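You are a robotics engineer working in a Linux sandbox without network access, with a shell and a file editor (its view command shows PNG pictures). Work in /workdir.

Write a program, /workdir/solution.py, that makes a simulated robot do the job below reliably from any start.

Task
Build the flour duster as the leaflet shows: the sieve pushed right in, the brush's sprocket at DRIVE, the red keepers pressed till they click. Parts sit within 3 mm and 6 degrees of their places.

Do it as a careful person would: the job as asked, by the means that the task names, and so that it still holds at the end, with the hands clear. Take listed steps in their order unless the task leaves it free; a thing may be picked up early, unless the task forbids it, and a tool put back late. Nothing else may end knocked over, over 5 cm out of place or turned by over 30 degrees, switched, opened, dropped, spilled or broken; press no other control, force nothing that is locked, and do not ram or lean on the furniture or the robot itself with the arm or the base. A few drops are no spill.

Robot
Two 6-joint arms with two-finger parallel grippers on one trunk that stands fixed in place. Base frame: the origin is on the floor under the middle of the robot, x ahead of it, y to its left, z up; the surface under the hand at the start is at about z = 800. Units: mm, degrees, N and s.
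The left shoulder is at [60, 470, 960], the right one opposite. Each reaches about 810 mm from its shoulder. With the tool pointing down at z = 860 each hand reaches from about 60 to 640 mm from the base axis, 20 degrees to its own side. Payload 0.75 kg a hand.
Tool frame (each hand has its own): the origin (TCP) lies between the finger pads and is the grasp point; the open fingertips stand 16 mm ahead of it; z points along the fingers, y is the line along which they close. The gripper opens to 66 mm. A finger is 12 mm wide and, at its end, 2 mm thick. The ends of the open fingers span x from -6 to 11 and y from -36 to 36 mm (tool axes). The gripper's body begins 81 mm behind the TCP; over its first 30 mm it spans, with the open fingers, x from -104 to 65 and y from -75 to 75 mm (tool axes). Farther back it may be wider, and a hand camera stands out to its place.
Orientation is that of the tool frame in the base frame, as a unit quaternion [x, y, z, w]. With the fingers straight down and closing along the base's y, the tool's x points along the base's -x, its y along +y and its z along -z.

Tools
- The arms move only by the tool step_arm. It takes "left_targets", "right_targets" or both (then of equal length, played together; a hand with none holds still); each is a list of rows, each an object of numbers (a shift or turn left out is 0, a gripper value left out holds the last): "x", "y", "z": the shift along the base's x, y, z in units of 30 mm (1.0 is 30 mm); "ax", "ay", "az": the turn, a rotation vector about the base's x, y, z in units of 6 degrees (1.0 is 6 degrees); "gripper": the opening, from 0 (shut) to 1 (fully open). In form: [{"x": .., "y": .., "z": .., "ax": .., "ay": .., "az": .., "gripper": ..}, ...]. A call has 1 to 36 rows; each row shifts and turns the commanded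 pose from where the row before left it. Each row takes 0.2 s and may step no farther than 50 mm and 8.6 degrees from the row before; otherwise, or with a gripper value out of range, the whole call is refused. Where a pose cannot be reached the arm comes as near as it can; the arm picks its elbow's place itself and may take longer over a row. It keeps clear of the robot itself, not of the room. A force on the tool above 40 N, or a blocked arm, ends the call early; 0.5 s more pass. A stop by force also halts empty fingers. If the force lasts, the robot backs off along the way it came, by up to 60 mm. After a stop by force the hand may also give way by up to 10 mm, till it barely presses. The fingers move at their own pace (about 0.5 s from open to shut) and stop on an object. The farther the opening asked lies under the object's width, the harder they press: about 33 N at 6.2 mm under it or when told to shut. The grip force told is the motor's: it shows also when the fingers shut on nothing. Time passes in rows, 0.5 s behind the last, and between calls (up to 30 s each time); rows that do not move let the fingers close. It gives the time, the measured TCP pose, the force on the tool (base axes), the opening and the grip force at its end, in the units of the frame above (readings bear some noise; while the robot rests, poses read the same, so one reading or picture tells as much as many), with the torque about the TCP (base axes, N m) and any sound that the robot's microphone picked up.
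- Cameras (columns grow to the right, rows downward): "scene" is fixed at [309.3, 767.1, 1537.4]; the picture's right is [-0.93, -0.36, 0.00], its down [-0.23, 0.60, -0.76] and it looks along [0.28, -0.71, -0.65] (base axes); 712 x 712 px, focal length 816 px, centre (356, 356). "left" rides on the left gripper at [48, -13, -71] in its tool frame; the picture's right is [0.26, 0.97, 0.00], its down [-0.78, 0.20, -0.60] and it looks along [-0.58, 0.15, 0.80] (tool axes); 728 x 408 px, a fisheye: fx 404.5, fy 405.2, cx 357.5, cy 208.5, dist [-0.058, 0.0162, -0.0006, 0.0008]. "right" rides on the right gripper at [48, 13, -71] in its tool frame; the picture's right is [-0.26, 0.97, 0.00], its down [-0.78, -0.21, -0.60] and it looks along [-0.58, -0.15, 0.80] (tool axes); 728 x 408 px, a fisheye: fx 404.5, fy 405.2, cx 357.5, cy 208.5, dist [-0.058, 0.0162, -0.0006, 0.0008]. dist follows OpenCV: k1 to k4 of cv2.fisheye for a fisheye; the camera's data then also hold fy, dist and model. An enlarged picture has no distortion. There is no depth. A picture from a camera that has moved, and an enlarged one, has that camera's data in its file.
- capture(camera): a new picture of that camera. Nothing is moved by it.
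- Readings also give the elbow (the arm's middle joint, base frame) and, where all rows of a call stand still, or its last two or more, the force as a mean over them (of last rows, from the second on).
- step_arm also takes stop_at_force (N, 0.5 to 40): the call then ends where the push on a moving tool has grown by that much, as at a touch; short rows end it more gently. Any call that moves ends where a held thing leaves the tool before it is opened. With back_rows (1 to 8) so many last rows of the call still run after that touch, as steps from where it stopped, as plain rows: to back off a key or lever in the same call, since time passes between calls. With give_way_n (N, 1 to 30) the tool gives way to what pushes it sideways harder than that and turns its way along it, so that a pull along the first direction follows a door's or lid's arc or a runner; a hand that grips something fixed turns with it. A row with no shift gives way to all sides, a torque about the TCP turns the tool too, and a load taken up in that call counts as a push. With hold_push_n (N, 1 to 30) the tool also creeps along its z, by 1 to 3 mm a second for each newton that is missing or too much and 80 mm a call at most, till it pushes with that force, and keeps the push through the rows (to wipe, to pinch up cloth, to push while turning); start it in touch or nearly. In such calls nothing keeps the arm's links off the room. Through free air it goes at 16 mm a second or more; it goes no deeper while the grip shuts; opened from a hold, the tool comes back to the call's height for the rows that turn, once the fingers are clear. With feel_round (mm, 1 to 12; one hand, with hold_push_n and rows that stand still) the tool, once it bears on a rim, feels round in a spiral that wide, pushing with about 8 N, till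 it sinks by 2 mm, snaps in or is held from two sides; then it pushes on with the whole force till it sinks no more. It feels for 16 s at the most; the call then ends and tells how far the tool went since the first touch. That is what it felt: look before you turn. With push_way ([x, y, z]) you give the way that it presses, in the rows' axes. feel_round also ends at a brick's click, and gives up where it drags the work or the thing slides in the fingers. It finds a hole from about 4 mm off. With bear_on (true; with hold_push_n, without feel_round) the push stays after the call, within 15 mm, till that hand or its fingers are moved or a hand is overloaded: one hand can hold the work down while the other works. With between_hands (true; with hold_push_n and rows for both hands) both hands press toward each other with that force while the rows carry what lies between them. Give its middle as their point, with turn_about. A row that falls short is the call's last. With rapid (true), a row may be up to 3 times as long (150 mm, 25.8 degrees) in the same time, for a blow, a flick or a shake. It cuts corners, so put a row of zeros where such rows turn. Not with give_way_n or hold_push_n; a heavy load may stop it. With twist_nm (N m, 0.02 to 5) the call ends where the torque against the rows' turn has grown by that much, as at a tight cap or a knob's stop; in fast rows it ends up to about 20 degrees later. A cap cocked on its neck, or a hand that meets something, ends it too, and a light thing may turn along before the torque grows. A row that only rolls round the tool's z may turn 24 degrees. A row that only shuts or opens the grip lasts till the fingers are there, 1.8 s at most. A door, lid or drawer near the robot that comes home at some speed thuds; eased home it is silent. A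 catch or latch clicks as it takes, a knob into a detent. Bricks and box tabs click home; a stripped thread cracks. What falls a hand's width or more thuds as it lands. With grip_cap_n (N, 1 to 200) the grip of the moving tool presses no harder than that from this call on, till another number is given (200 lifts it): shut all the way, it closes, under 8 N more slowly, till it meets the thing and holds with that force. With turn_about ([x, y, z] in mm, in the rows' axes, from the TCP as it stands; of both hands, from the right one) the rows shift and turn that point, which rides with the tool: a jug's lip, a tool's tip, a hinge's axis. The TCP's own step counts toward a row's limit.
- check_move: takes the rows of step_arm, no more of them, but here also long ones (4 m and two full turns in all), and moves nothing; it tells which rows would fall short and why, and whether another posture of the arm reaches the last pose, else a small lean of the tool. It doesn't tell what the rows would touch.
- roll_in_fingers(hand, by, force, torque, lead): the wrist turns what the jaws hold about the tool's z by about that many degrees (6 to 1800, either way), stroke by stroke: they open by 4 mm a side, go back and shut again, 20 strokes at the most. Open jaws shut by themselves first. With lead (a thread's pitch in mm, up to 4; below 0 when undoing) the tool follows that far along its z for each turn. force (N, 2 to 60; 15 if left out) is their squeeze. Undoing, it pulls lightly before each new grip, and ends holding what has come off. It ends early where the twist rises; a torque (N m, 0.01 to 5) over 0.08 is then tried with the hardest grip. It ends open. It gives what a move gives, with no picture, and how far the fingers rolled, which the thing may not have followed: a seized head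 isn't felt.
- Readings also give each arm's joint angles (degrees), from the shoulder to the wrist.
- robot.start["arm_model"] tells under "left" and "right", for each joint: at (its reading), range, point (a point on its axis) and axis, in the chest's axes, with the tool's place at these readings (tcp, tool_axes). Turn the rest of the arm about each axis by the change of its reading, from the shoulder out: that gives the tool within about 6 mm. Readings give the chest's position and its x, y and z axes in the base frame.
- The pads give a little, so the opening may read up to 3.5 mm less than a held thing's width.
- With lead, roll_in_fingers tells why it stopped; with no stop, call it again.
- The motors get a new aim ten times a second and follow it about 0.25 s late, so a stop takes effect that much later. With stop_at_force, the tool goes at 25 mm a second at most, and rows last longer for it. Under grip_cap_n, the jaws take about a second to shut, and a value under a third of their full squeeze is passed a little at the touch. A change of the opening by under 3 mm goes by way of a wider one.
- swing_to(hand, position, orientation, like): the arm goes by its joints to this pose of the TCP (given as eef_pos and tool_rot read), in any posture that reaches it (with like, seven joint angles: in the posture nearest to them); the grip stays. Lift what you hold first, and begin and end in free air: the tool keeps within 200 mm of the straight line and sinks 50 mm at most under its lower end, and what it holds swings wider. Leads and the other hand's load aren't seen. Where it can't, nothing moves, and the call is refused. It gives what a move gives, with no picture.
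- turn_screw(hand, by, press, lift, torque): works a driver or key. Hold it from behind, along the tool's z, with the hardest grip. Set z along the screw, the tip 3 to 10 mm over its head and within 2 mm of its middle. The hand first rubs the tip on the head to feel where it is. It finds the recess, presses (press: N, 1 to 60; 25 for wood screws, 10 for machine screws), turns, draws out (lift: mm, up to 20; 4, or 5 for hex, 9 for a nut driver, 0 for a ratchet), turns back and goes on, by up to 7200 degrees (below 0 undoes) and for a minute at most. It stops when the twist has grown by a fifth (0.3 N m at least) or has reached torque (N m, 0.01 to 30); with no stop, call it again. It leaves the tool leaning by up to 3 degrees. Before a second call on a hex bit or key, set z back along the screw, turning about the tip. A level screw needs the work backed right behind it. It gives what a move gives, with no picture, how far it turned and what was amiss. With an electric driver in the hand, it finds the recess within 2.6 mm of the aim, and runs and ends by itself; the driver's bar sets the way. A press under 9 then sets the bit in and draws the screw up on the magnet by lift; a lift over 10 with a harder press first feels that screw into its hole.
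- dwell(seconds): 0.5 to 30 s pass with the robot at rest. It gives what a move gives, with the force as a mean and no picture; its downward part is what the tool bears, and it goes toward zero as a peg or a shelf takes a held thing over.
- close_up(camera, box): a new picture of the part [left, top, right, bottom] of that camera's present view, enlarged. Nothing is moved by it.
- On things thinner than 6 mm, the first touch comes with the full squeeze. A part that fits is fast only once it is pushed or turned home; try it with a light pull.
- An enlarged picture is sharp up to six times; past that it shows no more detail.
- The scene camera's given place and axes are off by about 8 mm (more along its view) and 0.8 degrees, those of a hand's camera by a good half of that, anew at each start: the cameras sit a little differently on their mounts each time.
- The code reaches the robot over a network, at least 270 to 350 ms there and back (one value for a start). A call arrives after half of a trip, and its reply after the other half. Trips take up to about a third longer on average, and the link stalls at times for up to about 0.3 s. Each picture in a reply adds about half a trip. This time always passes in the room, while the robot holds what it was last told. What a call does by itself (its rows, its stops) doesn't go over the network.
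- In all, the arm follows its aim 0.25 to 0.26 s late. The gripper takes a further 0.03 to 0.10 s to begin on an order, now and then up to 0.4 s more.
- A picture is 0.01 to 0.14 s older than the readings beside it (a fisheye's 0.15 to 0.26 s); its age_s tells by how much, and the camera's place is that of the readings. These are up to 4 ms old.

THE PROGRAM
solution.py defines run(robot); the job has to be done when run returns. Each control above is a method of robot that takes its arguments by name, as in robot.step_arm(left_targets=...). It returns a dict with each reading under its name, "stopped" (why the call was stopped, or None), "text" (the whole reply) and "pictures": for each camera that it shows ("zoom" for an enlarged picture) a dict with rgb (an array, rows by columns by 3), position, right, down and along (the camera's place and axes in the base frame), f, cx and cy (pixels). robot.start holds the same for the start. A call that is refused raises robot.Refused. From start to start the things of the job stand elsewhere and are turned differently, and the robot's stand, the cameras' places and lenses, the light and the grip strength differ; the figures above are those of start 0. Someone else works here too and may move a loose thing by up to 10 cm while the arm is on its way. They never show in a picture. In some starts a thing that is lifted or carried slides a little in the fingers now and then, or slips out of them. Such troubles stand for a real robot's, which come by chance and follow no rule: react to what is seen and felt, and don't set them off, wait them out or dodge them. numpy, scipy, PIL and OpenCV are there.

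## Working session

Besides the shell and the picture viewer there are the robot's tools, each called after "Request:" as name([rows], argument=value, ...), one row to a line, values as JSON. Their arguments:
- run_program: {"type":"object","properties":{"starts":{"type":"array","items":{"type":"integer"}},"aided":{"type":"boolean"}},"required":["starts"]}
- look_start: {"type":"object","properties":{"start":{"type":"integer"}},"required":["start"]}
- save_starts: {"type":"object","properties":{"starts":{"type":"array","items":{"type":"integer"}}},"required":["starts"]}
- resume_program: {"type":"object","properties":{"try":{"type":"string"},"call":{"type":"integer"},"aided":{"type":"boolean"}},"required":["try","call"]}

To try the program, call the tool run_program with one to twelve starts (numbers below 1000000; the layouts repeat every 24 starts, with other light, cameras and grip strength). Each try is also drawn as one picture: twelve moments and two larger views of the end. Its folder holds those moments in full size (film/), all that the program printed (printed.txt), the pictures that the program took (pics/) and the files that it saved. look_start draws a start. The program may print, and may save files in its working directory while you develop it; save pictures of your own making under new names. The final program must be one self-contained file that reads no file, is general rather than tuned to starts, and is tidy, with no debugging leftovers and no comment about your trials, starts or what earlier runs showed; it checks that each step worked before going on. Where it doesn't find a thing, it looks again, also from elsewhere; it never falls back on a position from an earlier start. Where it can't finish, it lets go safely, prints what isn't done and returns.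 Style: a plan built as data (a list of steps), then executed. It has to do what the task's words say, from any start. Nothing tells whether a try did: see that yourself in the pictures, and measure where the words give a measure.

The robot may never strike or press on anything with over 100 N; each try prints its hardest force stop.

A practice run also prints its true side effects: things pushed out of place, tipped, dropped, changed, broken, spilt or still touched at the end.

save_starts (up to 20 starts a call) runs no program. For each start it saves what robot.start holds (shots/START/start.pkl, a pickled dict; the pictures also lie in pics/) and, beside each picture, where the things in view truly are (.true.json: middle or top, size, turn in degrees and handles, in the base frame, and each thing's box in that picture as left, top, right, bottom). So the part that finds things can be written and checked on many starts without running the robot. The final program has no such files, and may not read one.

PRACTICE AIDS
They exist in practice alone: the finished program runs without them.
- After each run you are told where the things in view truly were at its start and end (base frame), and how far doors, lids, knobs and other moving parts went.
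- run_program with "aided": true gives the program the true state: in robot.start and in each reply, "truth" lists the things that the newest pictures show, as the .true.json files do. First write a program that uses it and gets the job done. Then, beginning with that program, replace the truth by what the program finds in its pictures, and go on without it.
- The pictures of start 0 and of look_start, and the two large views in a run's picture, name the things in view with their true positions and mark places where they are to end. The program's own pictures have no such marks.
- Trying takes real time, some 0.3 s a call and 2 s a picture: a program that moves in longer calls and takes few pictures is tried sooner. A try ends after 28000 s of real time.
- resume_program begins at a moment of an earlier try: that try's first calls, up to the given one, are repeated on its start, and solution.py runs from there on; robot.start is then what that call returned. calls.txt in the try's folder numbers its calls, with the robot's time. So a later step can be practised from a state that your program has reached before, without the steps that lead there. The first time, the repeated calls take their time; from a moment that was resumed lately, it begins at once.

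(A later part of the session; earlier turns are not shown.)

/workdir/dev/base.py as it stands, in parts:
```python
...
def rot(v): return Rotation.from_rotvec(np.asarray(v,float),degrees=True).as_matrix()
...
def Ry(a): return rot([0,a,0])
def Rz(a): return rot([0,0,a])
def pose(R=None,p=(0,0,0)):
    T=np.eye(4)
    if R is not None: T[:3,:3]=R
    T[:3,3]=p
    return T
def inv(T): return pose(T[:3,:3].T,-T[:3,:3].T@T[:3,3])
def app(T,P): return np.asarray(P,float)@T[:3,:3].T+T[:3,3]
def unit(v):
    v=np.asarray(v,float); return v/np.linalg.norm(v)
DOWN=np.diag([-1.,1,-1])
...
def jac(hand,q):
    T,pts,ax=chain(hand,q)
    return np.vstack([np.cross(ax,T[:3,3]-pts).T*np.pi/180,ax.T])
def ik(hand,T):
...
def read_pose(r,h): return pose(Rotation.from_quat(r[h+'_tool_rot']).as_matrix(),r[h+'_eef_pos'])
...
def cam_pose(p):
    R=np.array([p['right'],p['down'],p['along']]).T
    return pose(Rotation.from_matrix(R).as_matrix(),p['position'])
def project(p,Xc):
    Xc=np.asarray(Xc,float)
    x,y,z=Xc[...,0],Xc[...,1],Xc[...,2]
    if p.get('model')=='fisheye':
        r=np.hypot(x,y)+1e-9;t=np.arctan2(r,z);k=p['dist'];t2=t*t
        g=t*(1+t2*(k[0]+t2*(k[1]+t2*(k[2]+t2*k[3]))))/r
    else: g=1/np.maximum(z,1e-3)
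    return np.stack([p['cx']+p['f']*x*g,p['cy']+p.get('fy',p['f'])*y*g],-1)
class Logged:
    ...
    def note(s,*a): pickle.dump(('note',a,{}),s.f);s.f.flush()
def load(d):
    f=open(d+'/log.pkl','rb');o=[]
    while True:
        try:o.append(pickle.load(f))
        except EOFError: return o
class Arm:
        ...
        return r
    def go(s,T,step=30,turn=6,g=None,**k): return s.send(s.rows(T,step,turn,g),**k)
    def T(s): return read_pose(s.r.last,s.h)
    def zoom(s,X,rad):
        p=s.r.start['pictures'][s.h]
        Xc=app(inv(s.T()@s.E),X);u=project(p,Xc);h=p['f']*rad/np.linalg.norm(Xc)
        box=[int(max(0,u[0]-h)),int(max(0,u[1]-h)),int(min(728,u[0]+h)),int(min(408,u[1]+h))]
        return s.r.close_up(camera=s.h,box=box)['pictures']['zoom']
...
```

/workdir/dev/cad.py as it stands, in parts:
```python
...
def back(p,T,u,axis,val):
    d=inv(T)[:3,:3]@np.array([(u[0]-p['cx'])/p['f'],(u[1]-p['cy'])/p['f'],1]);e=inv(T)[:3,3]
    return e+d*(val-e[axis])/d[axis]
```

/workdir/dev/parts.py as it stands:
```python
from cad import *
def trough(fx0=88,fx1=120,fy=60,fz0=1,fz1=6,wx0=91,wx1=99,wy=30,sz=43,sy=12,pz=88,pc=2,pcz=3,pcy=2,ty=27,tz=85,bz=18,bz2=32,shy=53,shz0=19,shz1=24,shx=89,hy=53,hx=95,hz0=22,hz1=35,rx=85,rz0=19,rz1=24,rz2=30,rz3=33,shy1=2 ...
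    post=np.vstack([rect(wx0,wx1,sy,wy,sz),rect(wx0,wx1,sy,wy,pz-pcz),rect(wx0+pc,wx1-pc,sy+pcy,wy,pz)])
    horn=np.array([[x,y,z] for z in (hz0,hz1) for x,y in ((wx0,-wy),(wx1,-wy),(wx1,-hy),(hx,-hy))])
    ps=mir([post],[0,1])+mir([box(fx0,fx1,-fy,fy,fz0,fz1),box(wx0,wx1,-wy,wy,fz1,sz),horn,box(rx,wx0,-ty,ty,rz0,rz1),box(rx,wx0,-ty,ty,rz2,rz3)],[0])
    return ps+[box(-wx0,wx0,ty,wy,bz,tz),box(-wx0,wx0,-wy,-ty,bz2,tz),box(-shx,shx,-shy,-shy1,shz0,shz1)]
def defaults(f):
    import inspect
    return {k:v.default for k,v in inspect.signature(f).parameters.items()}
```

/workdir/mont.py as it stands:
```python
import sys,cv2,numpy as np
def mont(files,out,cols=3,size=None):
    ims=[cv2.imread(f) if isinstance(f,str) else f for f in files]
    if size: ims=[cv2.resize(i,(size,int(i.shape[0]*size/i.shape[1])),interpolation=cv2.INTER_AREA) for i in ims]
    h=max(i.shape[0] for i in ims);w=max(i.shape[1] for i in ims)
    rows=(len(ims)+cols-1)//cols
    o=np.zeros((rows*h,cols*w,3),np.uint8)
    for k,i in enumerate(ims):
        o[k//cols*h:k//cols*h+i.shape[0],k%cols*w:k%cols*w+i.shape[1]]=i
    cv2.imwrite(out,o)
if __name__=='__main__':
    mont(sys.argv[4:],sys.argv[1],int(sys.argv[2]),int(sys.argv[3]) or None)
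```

Request:
run_program(starts=[10], aided=true)

```text
start 10: the program ran to its end; ended at 51 s after 39 calls; force stops 0; side effects: none; picture: runs/007_start10/film.png
truly, at the start (base frame, mm): flour duster trough middle [403.0, 59.0, 844.0], turned 33.0 degrees; sieve drawer middle [441.0, 306.0, 812.0], turned -17.0 degrees; shaft bearing middle [567.0, 21.0, 809.0], turned 175.0 degrees; shaft bearing middle [582.0, 86.0, 809.0], turned 177.0 degrees; brush roller middle [515.0, -231.0, 833.0], turned -82.0 degrees; duster lid middle [650.0, -242.0, 824.0], turned 140.0 degrees; bearing keeper middle [593.0, 343.0, 821.0], turned 96.0 degrees; bearing keeper middle [607.0, 168.0, 813.0], turned 119.0 degrees; green fittings board middle [588.0, -217.0, 818.0], turned -82.0 degrees; green parts board middle [622.0, 361.0, 808.0], turned -84.0 degrees
truly, at the end (base frame, mm): flour duster trough middle [411.0, 110.0, 844.0], turned -9.0 degrees; sieve drawer middle [441.0, 306.0, 812.0], turned -17.0 degrees; shaft bearing middle [567.0, 21.0, 809.0], turned 175.0 degrees; shaft bearing middle [582.0, 86.0, 809.0], turned 177.0 degrees; brush roller middle [515.0, -231.0, 833.0], turned -82.0 degrees; duster lid middle [650.0, -242.0, 824.0], turned 140.0 degrees; bearing keeper middle [593.0, 343.0, 821.0], turned 96.0 degrees; bearing keeper middle [607.0, 168.0, 813.0], turned 119.0 degrees; green parts board middle [622.0, 361.0, 808.0], turned -84.0 degrees; green fittings board middle [588.0, -217.0, 818.0], turned -82.0 degrees
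above [383.7, 85.1, 946.7] [-7.49, 8.91, -1.41] [0.14, 0.01, -0.01] 32.9 0.1 [403.0, 59.0, 844.0] 33.0 0
at [386.6, 83.5, 871.6] [1.34, -1.56, 3.6] [0.18, 0.11, -0.02] 32.9 0.1 [403.0, 59.0, 844.0] 33.0 0
shut [386.7, 83.7, 871.3] [2.67, -2.54, 6.0] [0.09, 0.49, -0.31] 3.2 32.9 [403.0, 59.0, 844.0] 33.0 0
lift [381.4, 87.9, 888.3] [0.69, -1.83, -4.5] [0.17, 0.07, -0.05] 2.4 33.6 [397.0, 66.0, 846.0] 37.0 2
moved [416.7, 139.6, 886.1] [12.57, -11.01, -10.94] [0.28, -0.15, 0.39] 3.5 33.2 [412.0, 110.0, 844.0] -6.0 0
down [417.2, 139.8, 885.9] [-8.46, 8.68, 27.48] [0.69, 0.42, 0.26] 3.0 32.8 [411.0, 110.0, 844.0] -9.0 0
off [415.1, 135.2, 954.2] [0.39, -0.59, -4.88] [-0.14, -0.17, -0.06] 33.0 0.0 [411.0, 110.0, 844.0] -9.0 0
```

```bash
cd /workdir/dev; ls ../runs/007_start10/pics/*.png | tr '\n' ' '; cat > t3.py <<'E'
from base import *
import sys
for d in sys.argv[1:]:
    lg=load(d);h='left';cmd=read_pose(lg[0][2],h);X=[];Y=[]
    for n,k,r in lg:
        if n=='step_arm' and h+'_targets' in k:
            for row in k[h+'_targets']:
                cmd=pose(rot([6*row.get(a,0) for a in('ax','ay','az')])@cmd[:3,:3],cmd[:3,3]+[30*row.get(a,0) for a in 'xyz'])
        if n=='dwell':
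            T=read_pose(r,h);q=ik(h,T);qc=ik(h,cmd);J=jac(h,q);J[:3]*=180/np.pi/1000
            tau=-J.T@np.r_[r[h+'_mean force'],r[h+'_torque']]
            print('dq',qc-q,'tau',tau,'dp',cmd[:3,3]-T[:3,3])
E
python3 t3.py ../runs/006_start10 ../runs/007_start10
```

```text
../runs/007_start10/pics/000_left.png ../runs/007_start10/pics/000_right.png ../runs/007_start10/pics/000_scene.png ../runs/007_start10/pics/007_left.png ../runs/007_start10/pics/011_left.png ../runs/007_start10/pics/013_scene.png ../runs/007_start10/pics/015_left.png ../runs/007_start10/pics/018_scene.png ../runs/007_start10/pics/020_zoom.png ../runs/007_start10/pics/026_scene.png ../runs/007_start10/pics/030_left.png ../runs/007_start10/pics/032_zoom.png ../runs/007_start10/pics/035_left.png ../runs/007_start10/pics/036_zoom.png ../runs/007_start10/pics/040_left.png ../runs/007_start10/pics/041_zoom.png ../runs/007_start10/pics/045_left.png ../runs/007_start10/pics/046_zoom.png dq [ 0.5   0.18  0.53 -0.98 -0.9   0.3 ] tau [ 0.03  1.2   0.78  0.06 -0.21 -0.02] dp [ 0.3  -0.97 -4.16]
dq [ 0.15 -1.26  2.   -0.74 -2.75 -0.1 ] tau [-0.21 -1.88 -3.97 -0.1  -2.99 -0.01] dp [ 3.03 -0.9   1.04]
dq [ 0.12 -3.12  3.26 -0.76 -3.3   0.8 ] tau [-0.73  0.98  4.1  -0.05  3.54  0.03] dp [ 0.93  1.47 11.76]
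dq [ 0.64 -0.84 -0.03 -1.04 -0.3   1.09] tau [0.06 0.13 3.2  0.05 2.14 0.  ] dp [-0.5  -1.37  6.44]
dq [ 0.03  1.64 -3.36  0.63  1.64  0.25] tau [ 0.14 -2.25 -3.82  0.06 -3.37 -0.02] dp [-0.74 -3.69  1.34]
dq [-0.39  0.48 -1.07  0.55  0.2  -0.34] tau [-0.01 -0.98 -3.31  0.07 -2.44  0.01] dp [ 3.51 -1.78  1.3 ]
dq [-0.27  0.62 -0.38  0.62  0.14 -0.47] tau [-0.01  1.79  1.43  0.05  0.21  0.02] dp [ 0.61 -0.18 -3.6 ]
dq [-0.29  0.65 -0.51  0.73  0.28  1.15] tau [-0.11  2.98  2.42 -0.1   0.36  0.31] dp [ 0.51 -0.38 -3.3 ]
dq [-0.51 -1.43 -1.44  0.87  0.36 -0.14] tau [-0.37 -2.29 -0.91 -0.07  0.23  0.05] dp [ 5.81 -4.58 19.7 ]
dq [ 0.6  -2.16 -0.7  -0.26  0.36 -2.41] tau [ 0.62 -4.16  1.84  0.25  3.35 -0.4 ] dp [ 0.51 -6.28 21.9 ]
dq [ 0.64  2.32 -0.38 -0.23 -1.64 -1.57] tau [ 0.57 11.69  3.34  0.23 -3.16 -0.26] dp [  0.01  -6.48 -17.9 ]
dq [ 0.23 -1.03 -0.97 -0.6   0.32  0.44] tau [-0.14 -2.16 -1.04 -0.    0.38  0.06] dp [ 2.11 -1.88 13.8 ]
dq [ 0.2  -0.78 -0.85 -0.56  0.62  0.41] tau [ 0.07 -1.98 -1.52 -0.06 -0.16  0.03] dp [-0.19  0.42 11.1 ]
dq [ 0.18 -0.67 -0.34 -0.59  0.16  0.38] tau [-0.01 -1.66 -2.17 -0.05 -0.95 -0.01] dp [0.11 0.52 7.5 ]
dq [ 0.14 -0.77 -0.02 -0.43 -0.03  0.34] tau [ 0.08 -1.03 -1.02 -0.04 -0.32  0.03] dp [-0.29  0.72  6.7 ]
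dq [ 0.11 -0.59 -0.24 -0.3   0.2   0.33] tau [-0.05 -0.19  0.28 -0.1   0.34  0.04] dp [-0.39  0.52  6.3 ]
```

```bash
cd /workdir; P=runs/007_start10/pics; python3 mont.py v/a.png 2 0 $P/007_left.png $P/011_left.png $P/015_left.png $P/030_left.png $P/040_left.png $P/045_left.png; python3 mont.py v/b.png 2 600 $P/020_zoom.png $P/046_zoom.png
```

```text
(no output)
```

View /workdir/v/a.png

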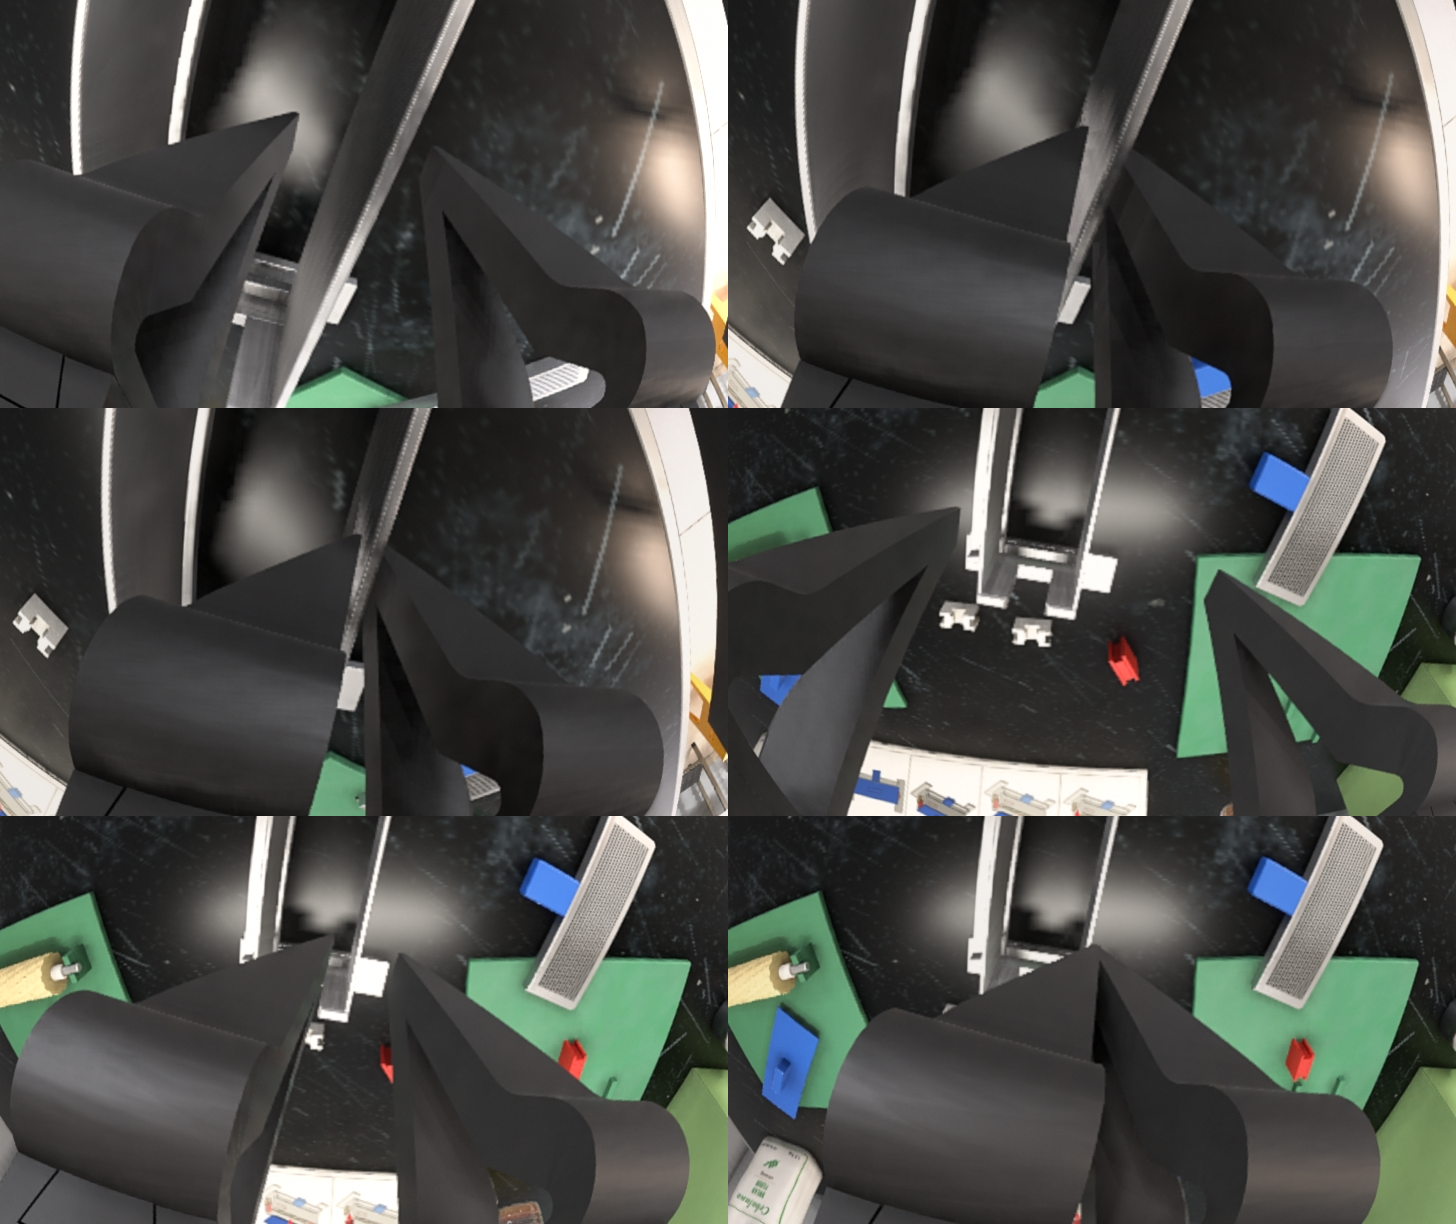

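View /workdir/v/b.png

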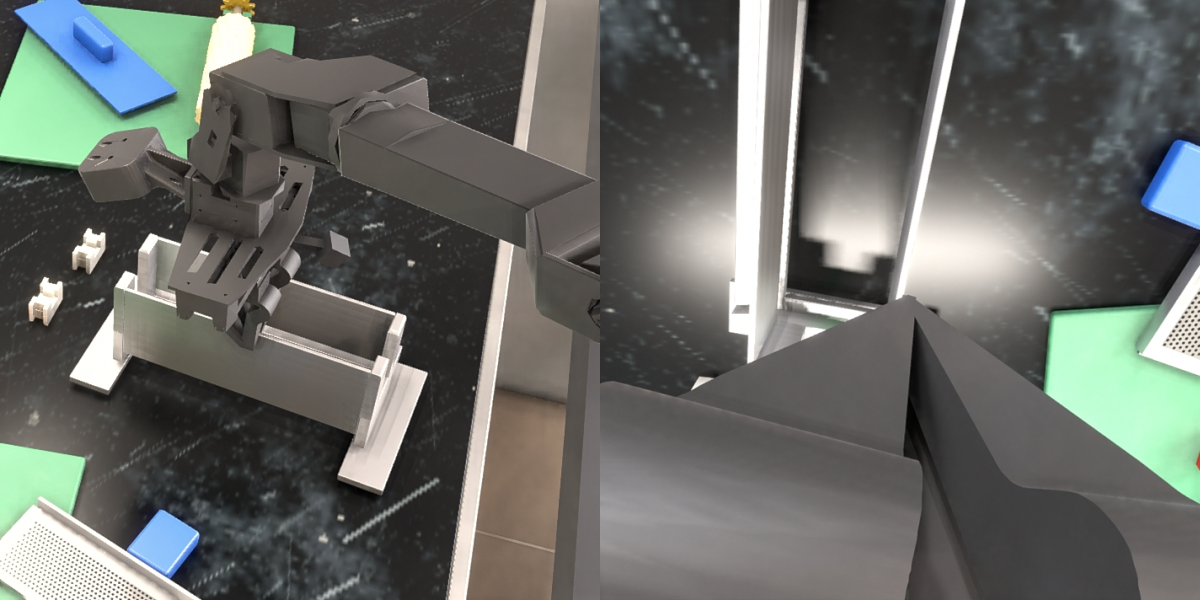

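```bash
cd /workdir
cat > solution.py <<'E'
import sys; sys.path.insert(0,'/workdir/dev')
from base import *
def tool(az,tilt,roll=0): return Rz(az)@Ry(-tilt)@DOWN@Rz(roll)
def run(robot):
    robot=Logged(robot)
    L,R=Arm(robot,'left'),Arm(robot,'right')
    sp=robot.start['pictures']['scene']
    def szoom(X,rad):
        Xc=app(inv(cam_pose(sp)),X);u=project(sp,Xc);h=max(59,rad*sp['f']/Xc[2]);u=np.clip(u,h,712-h)
        robot.close_up(camera='scene',box=[int(u[0]-h),int(u[1]-h),int(u[0]+h),int(u[1]+h)])
    R.go(pose(tool(0,0),[170,-200,1050]))
    T=robot.start['truth']
    # fingers, seen square on by the scene camera
    X=np.array([560,330,1080.]);d=unit(X-sp['position']);z=unit(np.array([0,0,-1])-d*(-d[2]))
    az=np.degrees(np.arctan2(d[1],d[0]));X=np.array([480,400,1080.])
    for roll,g in ((0,1),(0,0),(90,0),(180,.5)):
        d=unit(X-sp['position']);z=unit(np.array([0,0,-1])-d*(-d[2]));x=-d
        Tt=pose(np.array([x,np.cross(z,x),z]).T@Rz(roll),X);print(ik('left',Tt))
        if ik('left',Tt) is None: Tt[:3,3]=X=np.array([400,450,1080.]);print(ik('left',Tt))
        L.go(Tt,g=g);robot.dwell(seconds=1);robot.note('finger');szoom(app(L.T(),[0,0,-45]),95)
    L.go(pose(tool(-30,0),[400,300,1000]),g=1)
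    for name,i,views in (('bearing',0,((-30,0),(-100,20),(40,40))),('keeper',0,((-30,0),(60,30),(-100,45)))):
        t=[t for t in T if t['name'].endswith(name)][i];X=np.array(t['centre'])
        for az,tilt in views:
            Tt=pose(tool(az,tilt));C=Tt@L.E;Tt[:3,3]=X-150*unit(C[:3,2]-.3*C[:3,1])-C[:3,3]
            if ik('left',Tt) is None or Tt[2,3]<845: print('skip',Tt[:3,3]);continue
            L.go(pose(None,[0,0,50])@Tt);L.go(Tt);robot.dwell(seconds=1);robot.note(name,t);L.zoom(X,35);L.go(pose(None,[0,0,50])@Tt)
E
```

```text
(no output)
```

Request:
run_program(starts=[21], aided=true)

```text
start 21: the program crashed; ended at 30 s after 18 calls; force stops 0; side effects: none; picture: runs/008_start21/film.png
truly, at the start (base frame, mm): flour duster trough middle [565.0, 37.0, 844.0], turned 81.0 degrees; sieve drawer middle [711.0, 320.0, 824.0], turned -90.0 degrees; shaft bearing middle [610.0, 291.0, 817.0], turned -1.0 degrees; shaft bearing middle [607.0, 469.0, 808.0], turned 94.0 degrees; brush roller middle [563.0, -291.0, 833.0], turned -87.0 degrees; duster lid middle [711.0, -322.0, 824.0], turned 122.0 degrees; bearing keeper middle [389.0, 299.0, 813.0], turned 96.0 degrees; bearing keeper middle [395.0, 226.0, 813.0], turned 161.0 degrees; green fittings board middle [637.0, -283.0, 818.0], turned -87.0 degrees
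truly, at the end (base frame, mm): flour duster trough middle [565.0, 37.0, 844.0], turned 81.0 degrees; sieve drawer middle [711.0, 320.0, 824.0], turned -90.0 degrees; shaft bearing middle [610.0, 291.0, 817.0], turned -1.0 degrees; shaft bearing middle [607.0, 469.0, 808.0], turned 94.0 degrees; brush roller middle [563.0, -291.0, 833.0], turned -87.0 degrees; duster lid middle [711.0, -322.0, 824.0], turned 122.0 degrees; bearing keeper middle [389.0, 299.0, 813.0], turned 96.0 degrees; bearing keeper middle [395.0, 226.0, 813.0], turned 161.0 degrees; green parts board middle [640.0, 320.0, 808.0], turned -90.0 degrees; dial middle [540.0, 600.0, 848.0], turned to 0.0 degrees (shut 0.0, open 355.0); kitchen timer middle [540.0, 600.0, 817.0], turned -90.0 degrees
truly, parts that move: dial turns from 0 (shut) to 355 (open) degrees: 0 at the start, 0 to 0 on the way, 0 at the end
None
[ 13.98  23.59  67.01 -25.86 133.91 -34.63]
[ 15.04  25.85  66.52 -30.34 136.91 -37.49]
[  15.04   25.85   66.52  -30.34  136.91 -127.49]
[ 15.04  25.85  66.52 -30.34 136.91 142.51]
Traceback (most recent call last):
  File "solution.py", line 27, in run
    L.go(pose(None,[0,0,50])@Tt);L.go(Tt);robot.dwell(seconds=1);robot.note(name,t);L.zoom(X,35);L.go(pose(None,[0,0,50])@Tt)
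                                                                                    ~~~~~~^^^^^^
  File "/workdir/dev/base.py", line 97, in zoom
    return s.r.close_up(camera=s.h,box=box)['pictures']['zoom']
           ~~~~~~~~~~~~^^^^^^^^^^^^^^^^^^^^
  File "/workdir/dev/base.py", line 64, in call
    r=getattr(s.robot,name)(**k);s.n+=1
Refused: -237 is not a number from 0 to 408
```

```bash
cd /workdir; ls runs/008*/pics/*zoom.png; python3 mont.py v/a.png 4 450 runs/008*/pics/*zoom.png
```

```text
runs/008_start21/pics/005_zoom.png
runs/008_start21/pics/008_zoom.png
runs/008_start21/pics/012_zoom.png
runs/008_start21/pics/016_zoom.png
```

View /workdir/v/a.png

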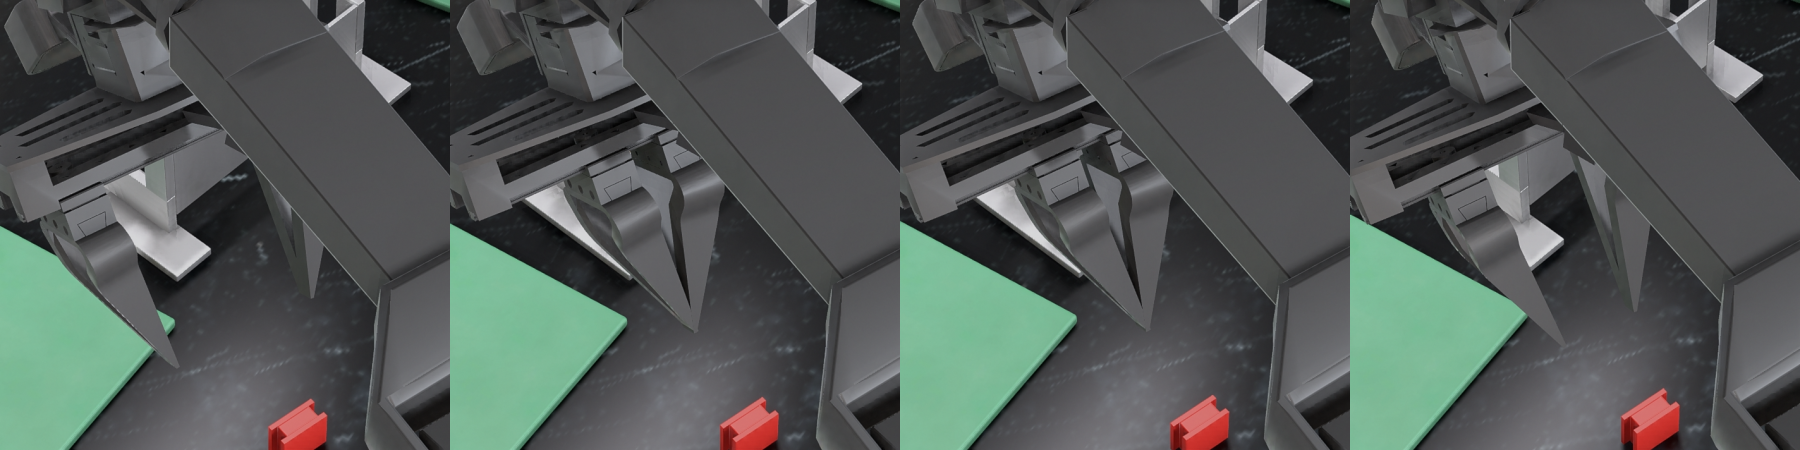

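```bash
cd /workdir; cat >> dev/base.py <<'E'
def tool(az,tilt,roll=0): return Rz(az)@Ry(-tilt)@DOWN@Rz(roll)
LIM=np.array([[-175,175],[-104,70],[18,178],[-175,175],[-105,126],[-175,175]])
def ok(h,T):
    q=ik(h,T);return q is not None and (q>LIM[:,0]+3).all() and (q<LIM[:,1]-3).all()
def szoom(robot,X,rad):
    sp=robot.start['pictures']['scene']
    Xc=app(inv(cam_pose(sp)),X);u=project(sp,Xc);h=max(59,rad*sp['f']/Xc[2]);u=np.clip(u,h,712-h)
    return robot.close_up(camera='scene',box=[int(u[0]-h),int(u[1]-h),int(u[0]+h),int(u[1]+h)])['pictures']['zoom']
E
cat > solution.py <<'E'
import sys; sys.path.insert(0,'/workdir/dev')
from base import *
def run(robot):
    robot=Logged(robot)
    L,R=Arm(robot,'left'),Arm(robot,'right')
    T=robot.start['truth']
    X=np.array([450,130,1080.])
    L.go(pose(tool(-40,0),X))
    Tt=pose(tool(50,54));C=Tt@R.E;Tt[:3,3]=X+[0,0,30]-330*unit(C[:3,2])-C[:3,3];print(ik('right',Tt))
    R.go(Tt,g=1)
    d=unit(C[:3,2]);az=np.degrees(np.arctan2(d[1],d[0]))
    for a,g in ((az-90,0.25),(az,.25),(az,0),(az-180,.25)):
        Tt=pose(tool(a,0),X);print(ik('left',Tt))
        if a==az-180: L.go(pose(tool(az-90,0),X))
        L.go(Tt,g=g);robot.dwell(seconds=1);robot.note('finger');R.zoom(app(L.T(),[0,0,-40]),75)
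    L.go(pose(tool(-30,0),[400,300,1000]),g=1)
    R.go(pose(tool(0,0),[170,-200,1050]))
    for name,i,views in (('bearing',0,((-30,0),(-90,20),(40,30))),('bearing',1,((0,0),(-70,30),(60,30),(0,40))),('keeper',0,((-30,0),(60,30),(-100,40)))):
        t=[t for t in T if t['name'].endswith(name)][i];X=np.array(t['centre'])
        for az,tilt in views:
            Tt=pose(tool(az,tilt));C=Tt@L.E;Tt[:3,3]=X-160*unit(C[:3,2]-.3*C[:3,1])-C[:3,3]
            if not ok('left',Tt) or Tt[2,3]<845: print('skip',Tt[:3,3]);continue
            L.go(pose(None,[0,0,50])@Tt);L.go(Tt);robot.dwell(seconds=1);robot.note(name,t);L.zoom(X,35);L.go(pose(None,[0,0,50])@Tt)
E
```

```text
(no output)
```

Request:
run_program(starts=[21], aided=true)

```text
start 21: the program ran to its end; ended at 127 s after 67 calls; force stops 0; side effects: none; picture: runs/009_start21/film.png
truly, at the start (base frame, mm): flour duster trough middle [565.0, 37.0, 844.0], turned 81.0 degrees; sieve drawer middle [711.0, 320.0, 824.0], turned -90.0 degrees; shaft bearing middle [610.0, 291.0, 817.0], turned -1.0 degrees; shaft bearing middle [607.0, 469.0, 808.0], turned 94.0 degrees; brush roller middle [563.0, -291.0, 833.0], turned -87.0 degrees; duster lid middle [711.0, -322.0, 824.0], turned 122.0 degrees; bearing keeper middle [389.0, 299.0, 813.0], turned 96.0 degrees; bearing keeper middle [395.0, 226.0, 813.0], turned 161.0 degrees; green fittings board middle [637.0, -283.0, 818.0], turned -87.0 degrees
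truly, at the end (base frame, mm): flour duster trough middle [565.0, 37.0, 844.0], turned 81.0 degrees; sieve drawer middle [711.0, 320.0, 824.0], turned -90.0 degrees; shaft bearing middle [610.0, 291.0, 817.0], turned -1.0 degrees; shaft bearing middle [607.0, 469.0, 808.0], turned 94.0 degrees; brush roller middle [563.0, -291.0, 833.0], turned -87.0 degrees; duster lid middle [711.0, -322.0, 824.0], turned 122.0 degrees; bearing keeper middle [389.0, 299.0, 813.0], turned 96.0 degrees; bearing keeper middle [395.0, 226.0, 813.0], turned 161.0 degrees; green parts board middle [640.0, 320.0, 808.0], turned -90.0 degrees; dial middle [540.0, 600.0, 848.0], turned to 0.0 degrees (shut 0.0, open 355.0); kitchen timer middle [540.0, 600.0, 817.0], turned -90.0 degrees
truly, parts that move: dial turns from 0 (shut) to 355 (open) degrees: 0 at the start, 0 to 0 on the way, 0 at the end; tool box lid turns from 0 (shut) to 100 (open) degrees: -0 at the start, -0 to -0 on the way, -0 at the end
[ 71.92  -4.77 102.04 -31.75  35.03  40.19]
None
None
None
None
```

```bash
cd /workdir; F=(runs/009*/pics/*zoom.png); echo ${#F[@]}; python3 mont.py v/a.png 3 0 ${F[@]:0:3}; python3 mont.py v/b.png 5 400 ${F[@]:4}
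```

```text
14
```

```bash
cd /workdir; sed -i 's/^    def go(s,T,step=30,turn=6,g=None,\*\*k): return s.send/    def go(s,T,step=30,turn=6,g=None,**k):\n        assert ok(s.h,T),T\n        return s.send/' dev/base.py; sed -i 's/X=np.array(\[450,130,1080.\])/X=np.array([400,170,1030.])/; s/L.go(pose(None,\[0,0,50\])@Tt);L.go(Tt)/L.go(Tt)/; s/;L.go(pose(None,\[0,0,50\])@Tt)$//' solution.py; sed -i 's/Tt\[2,3\]<845/Tt[2,3]<855/' solution.py
```

```text
(no output)
```

Request:
run_program(starts=[21], aided=true)

```text
start 21: the program ran to its end; ended at 101 s after 47 calls; force stops 0; side effects: none; picture: runs/010_start21/film.png
truly, at the start (base frame, mm): flour duster trough middle [565.0, 37.0, 844.0], turned 81.0 degrees; sieve drawer middle [711.0, 320.0, 824.0], turned -90.0 degrees; shaft bearing middle [610.0, 291.0, 817.0], turned -1.0 degrees; shaft bearing middle [607.0, 469.0, 808.0], turned 94.0 degrees; brush roller middle [563.0, -291.0, 833.0], turned -87.0 degrees; duster lid middle [711.0, -322.0, 824.0], turned 122.0 degrees; bearing keeper middle [389.0, 299.0, 813.0], turned 96.0 degrees; bearing keeper middle [395.0, 226.0, 813.0], turned 161.0 degrees; green fittings board middle [637.0, -283.0, 818.0], turned -87.0 degrees
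truly, at the end (base frame, mm): flour duster trough middle [565.0, 37.0, 844.0], turned 81.0 degrees; sieve drawer middle [711.0, 320.0, 824.0], turned -90.0 degrees; shaft bearing middle [610.0, 291.0, 817.0], turned -1.0 degrees; shaft bearing middle [607.0, 469.0, 808.0], turned 94.0 degrees; brush roller middle [563.0, -291.0, 833.0], turned -87.0 degrees; duster lid middle [711.0, -322.0, 824.0], turned 122.0 degrees; bearing keeper middle [468.0, 290.0, 813.0], turned 93.0 degrees; bearing keeper middle [395.0, 226.0, 813.0], turned 161.0 degrees; green parts board middle [640.0, 320.0, 808.0], turned -90.0 degrees; dial middle [540.0, 600.0, 848.0], turned to 0.0 degrees (shut 0.0, open 355.0); kitchen timer middle [540.0, 600.0, 817.0], turned -90.0 degrees
truly, parts that move: dial turns from 0 (shut) to 355 (open) degrees: 0 at the start, 0 to 0 on the way, 0 at the end; tool box lid turns from 0 (shut) to 100 (open) degrees: -0 at the start, -0 to -0 on the way, -0 at the end
[ 81.52   2.17 103.62 -48.21  34.56  62.48]
[41.42 18.89 70.13 -0.   90.98 -7.33]
[41.42 18.89 70.13 -0.   90.98 82.67]
[41.42 18.89 70.13 -0.   90.98 82.67]
[ 41.42  18.89  70.13  -0.    90.98 -97.33]
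```

```bash
cd /workdir; F=(runs/010*/pics/*zoom.png); echo ${#F[@]}; python3 mont.py v/a.png 3 0 ${F[@]:0:3}; python3 mont.py v/b.png 5 400 ${F[@]:4}
```

```text
14
```

View /workdir/v/a.png

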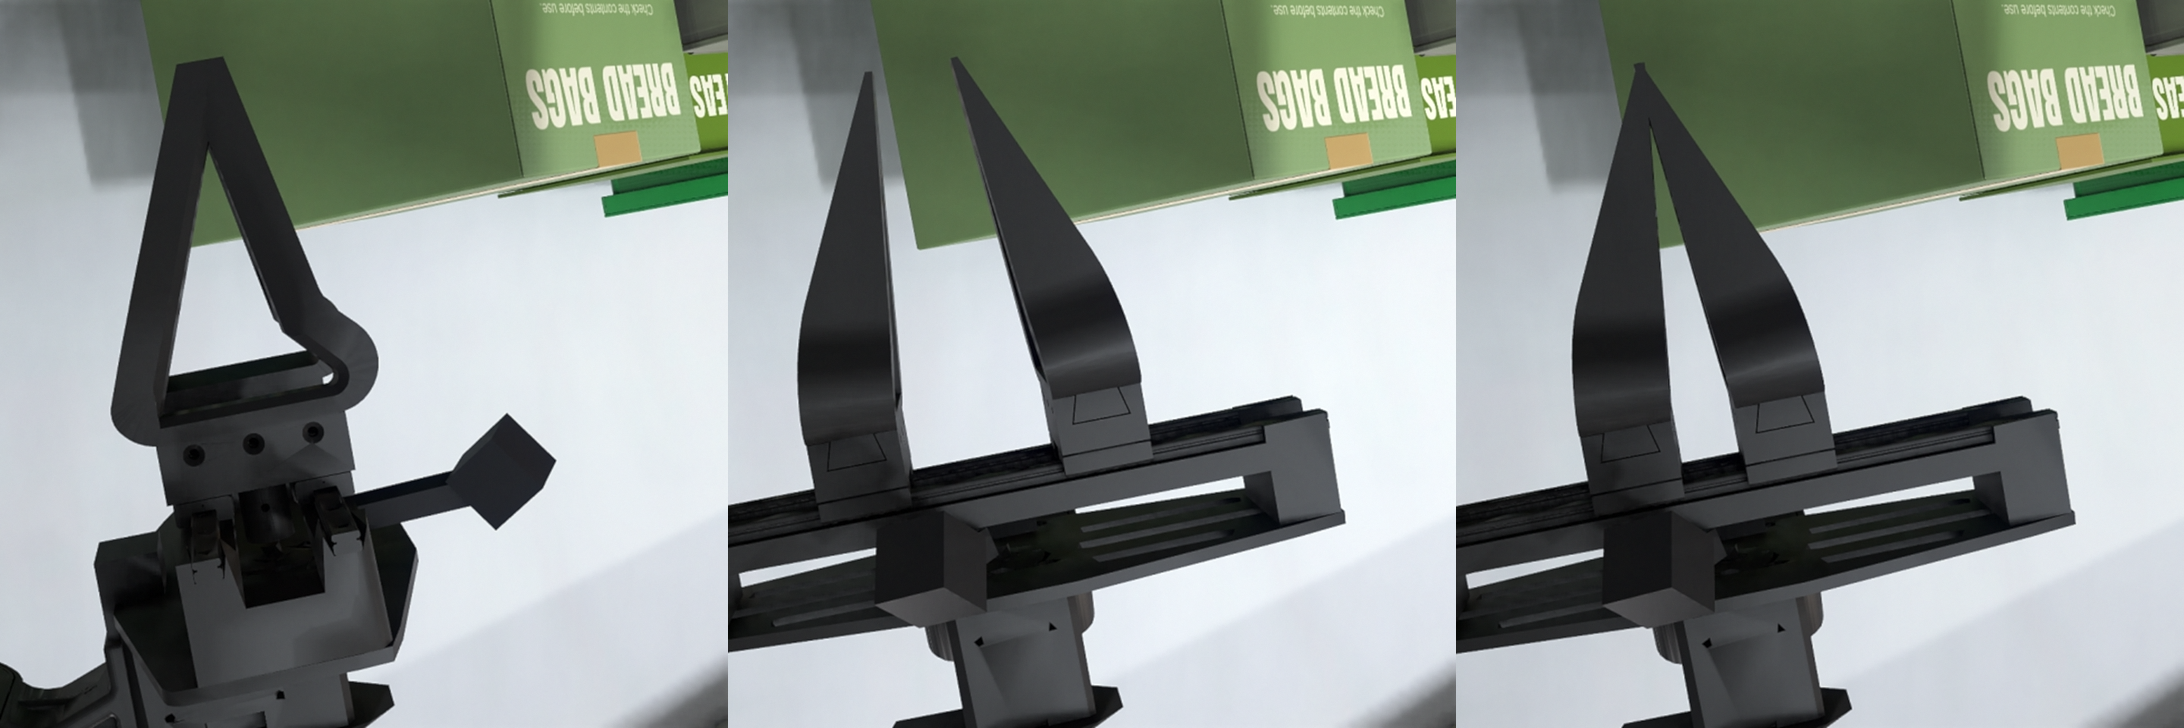

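View /workdir/v/b.png

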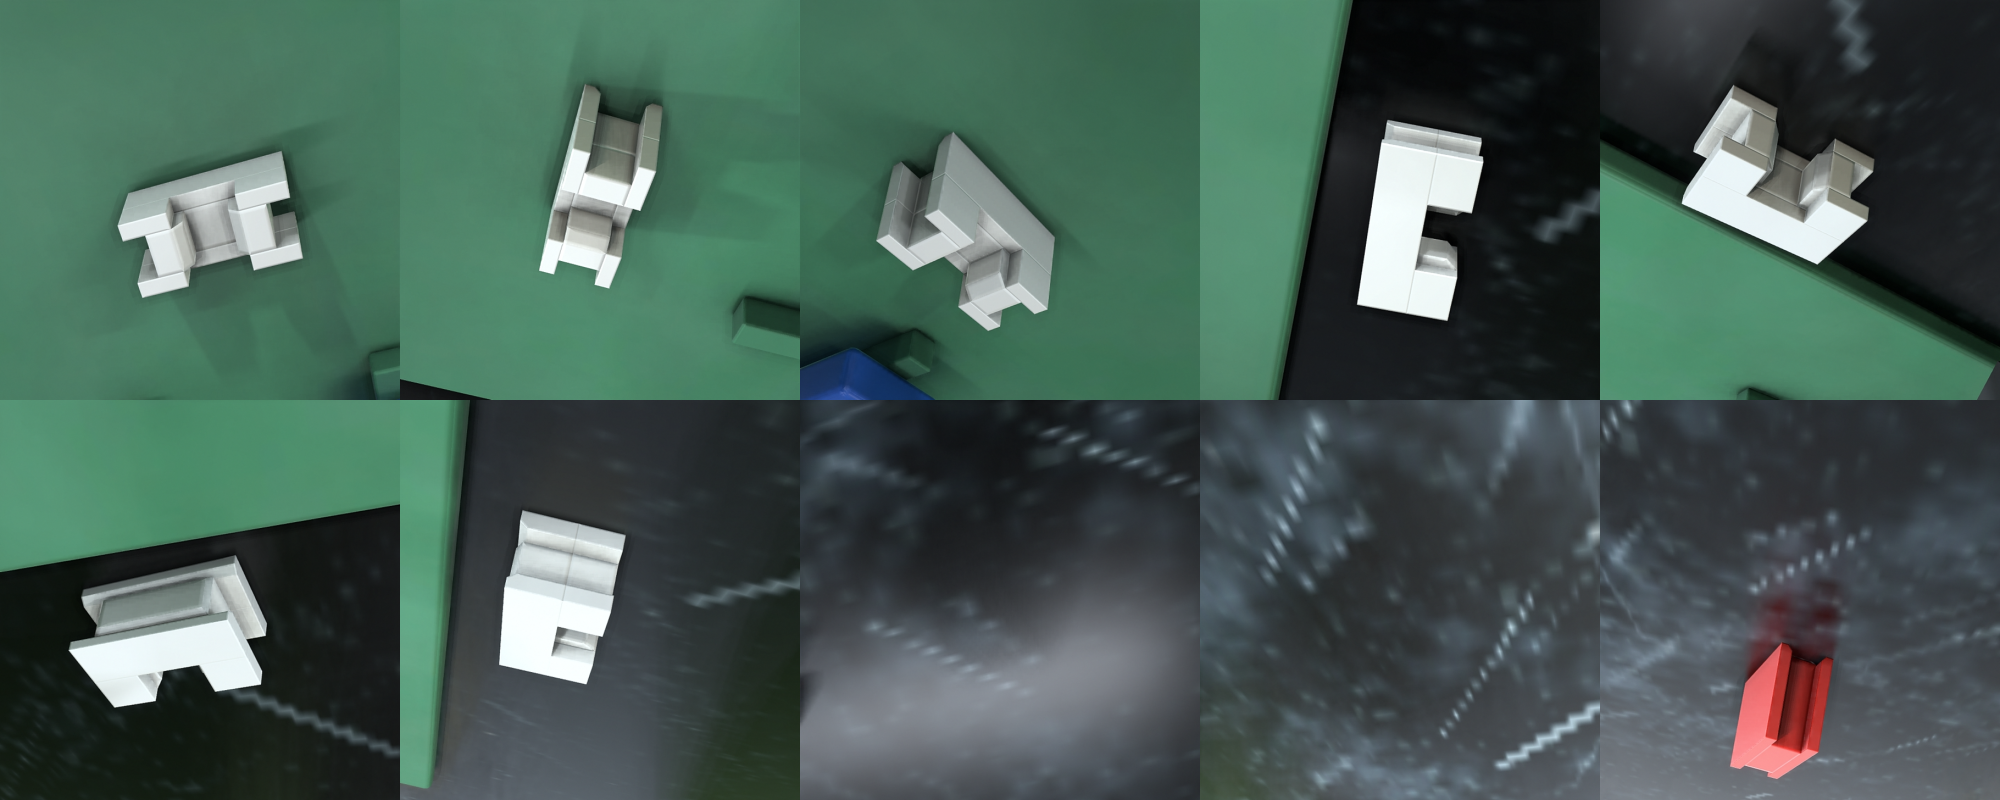

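```bash
cd /workdir/dev; cat > t4.py <<'E'
from parts import *
lg=load('../runs/010_start21');Z=[]
for n,k,r in lg:
    if 'time_s' in r: last=r
    if n=='close_up': Z.append((r['pictures']['zoom'],read_pose(last,'left')))
p,Tt=Z[0];T=inv(cam_pose(p))@Tt
o=(back(p,T,(177,65),1,8)+back(p,T,(223,57),1,8))/2;print(o,inv(T)[:3,3])
for u in [(177,65),(223,57),(208,140),(111,410),(140,445),(322,293),(378,360),(345,410),(165,505),(355,470),(507,413),(556,460),(497,529),(447,483),(95,542),(417,548)]: print(u,back(p,T,u,1,8*np.sign(inv(T)[1,3]))-o+[0,0,16])
p,Tt=Z[2];T=inv(cam_pose(p))@Tt
o=back(p,T,(183,63),0,0);print(o,inv(T)[:3,3])
for u in [(194,120),(122,300),(116,370),(215,420),(267,365),(320,260),(355,330),(368,390),(135,495),(600,410),(619,522)]: print(u,back(p,T,u,0,5)-o+[0,0,16])
import sys;sys.path.insert(0,'..')
from mont import mont
mont([cv2.resize(Z[i][0]['rgb'][y:y+400,x:x+400,::-1],None,fx=1.7,fy=1.7,interpolation=cv2.INTER_CUBIC) for i,x,y in ((4,180,200),(6,110,220),(10,100,220))],'../v/a.png',3)
E
python3 t4.py
```

```text
[-23.02   8.    31.15] [  -4.47 -325.17  -23.77]
(177, 65) [ -4.05 -16.    13.49]
(223, 57) [  5.83 -16.    13.23]
(208, 140) [ -0.77 -16.    -3.37]
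(111, 410) [-32.14 -16.   -55.25]
(140, 445) [-27.61 -16.   -63.71]
(322, 293) [ 16.44 -16.   -39.89]
(378, 360) [ 25.24 -16.   -56.13]
(345, 410) [ 16.3 -16.  -65.1]
(165, 505) [-24.94 -16.   -77.18]
(355, 470) [ 15.85 -16.   -77.95]
(507, 413) [ 49.77 -16.   -72.55]
(556, 460) [ 57.96 -16.   -84.36]
(497, 529) [ 42.8  -16.   -96.16]
(447, 483) [ 34.37 -16.   -84.52]
(95, 542) [-40.96 -16.   -81.88]
(417, 548) [ 25.42 -16.   -96.71]
[  0.   -26.9   30.72] [327.54  -4.35 -32.49]
(194, 120) [5.   0.25 2.53]
(122, 300) [  5.   -22.39 -32.23]
(116, 370) [  5.   -26.55 -46.61]
(215, 420) [  5.    -7.97 -61.25]
(267, 365) [  5.     5.2  -51.99]
(320, 260) [  5.    20.74 -32.27]
(355, 330) [  5.    25.08 -48.42]
(368, 390) [  5.    25.25 -61.5 ]
(135, 495) [  5.   -27.77 -73.47]
(600, 410) [  5.    72.89 -75.54]
(619, 522) [  5.    72.   -99.64]
```

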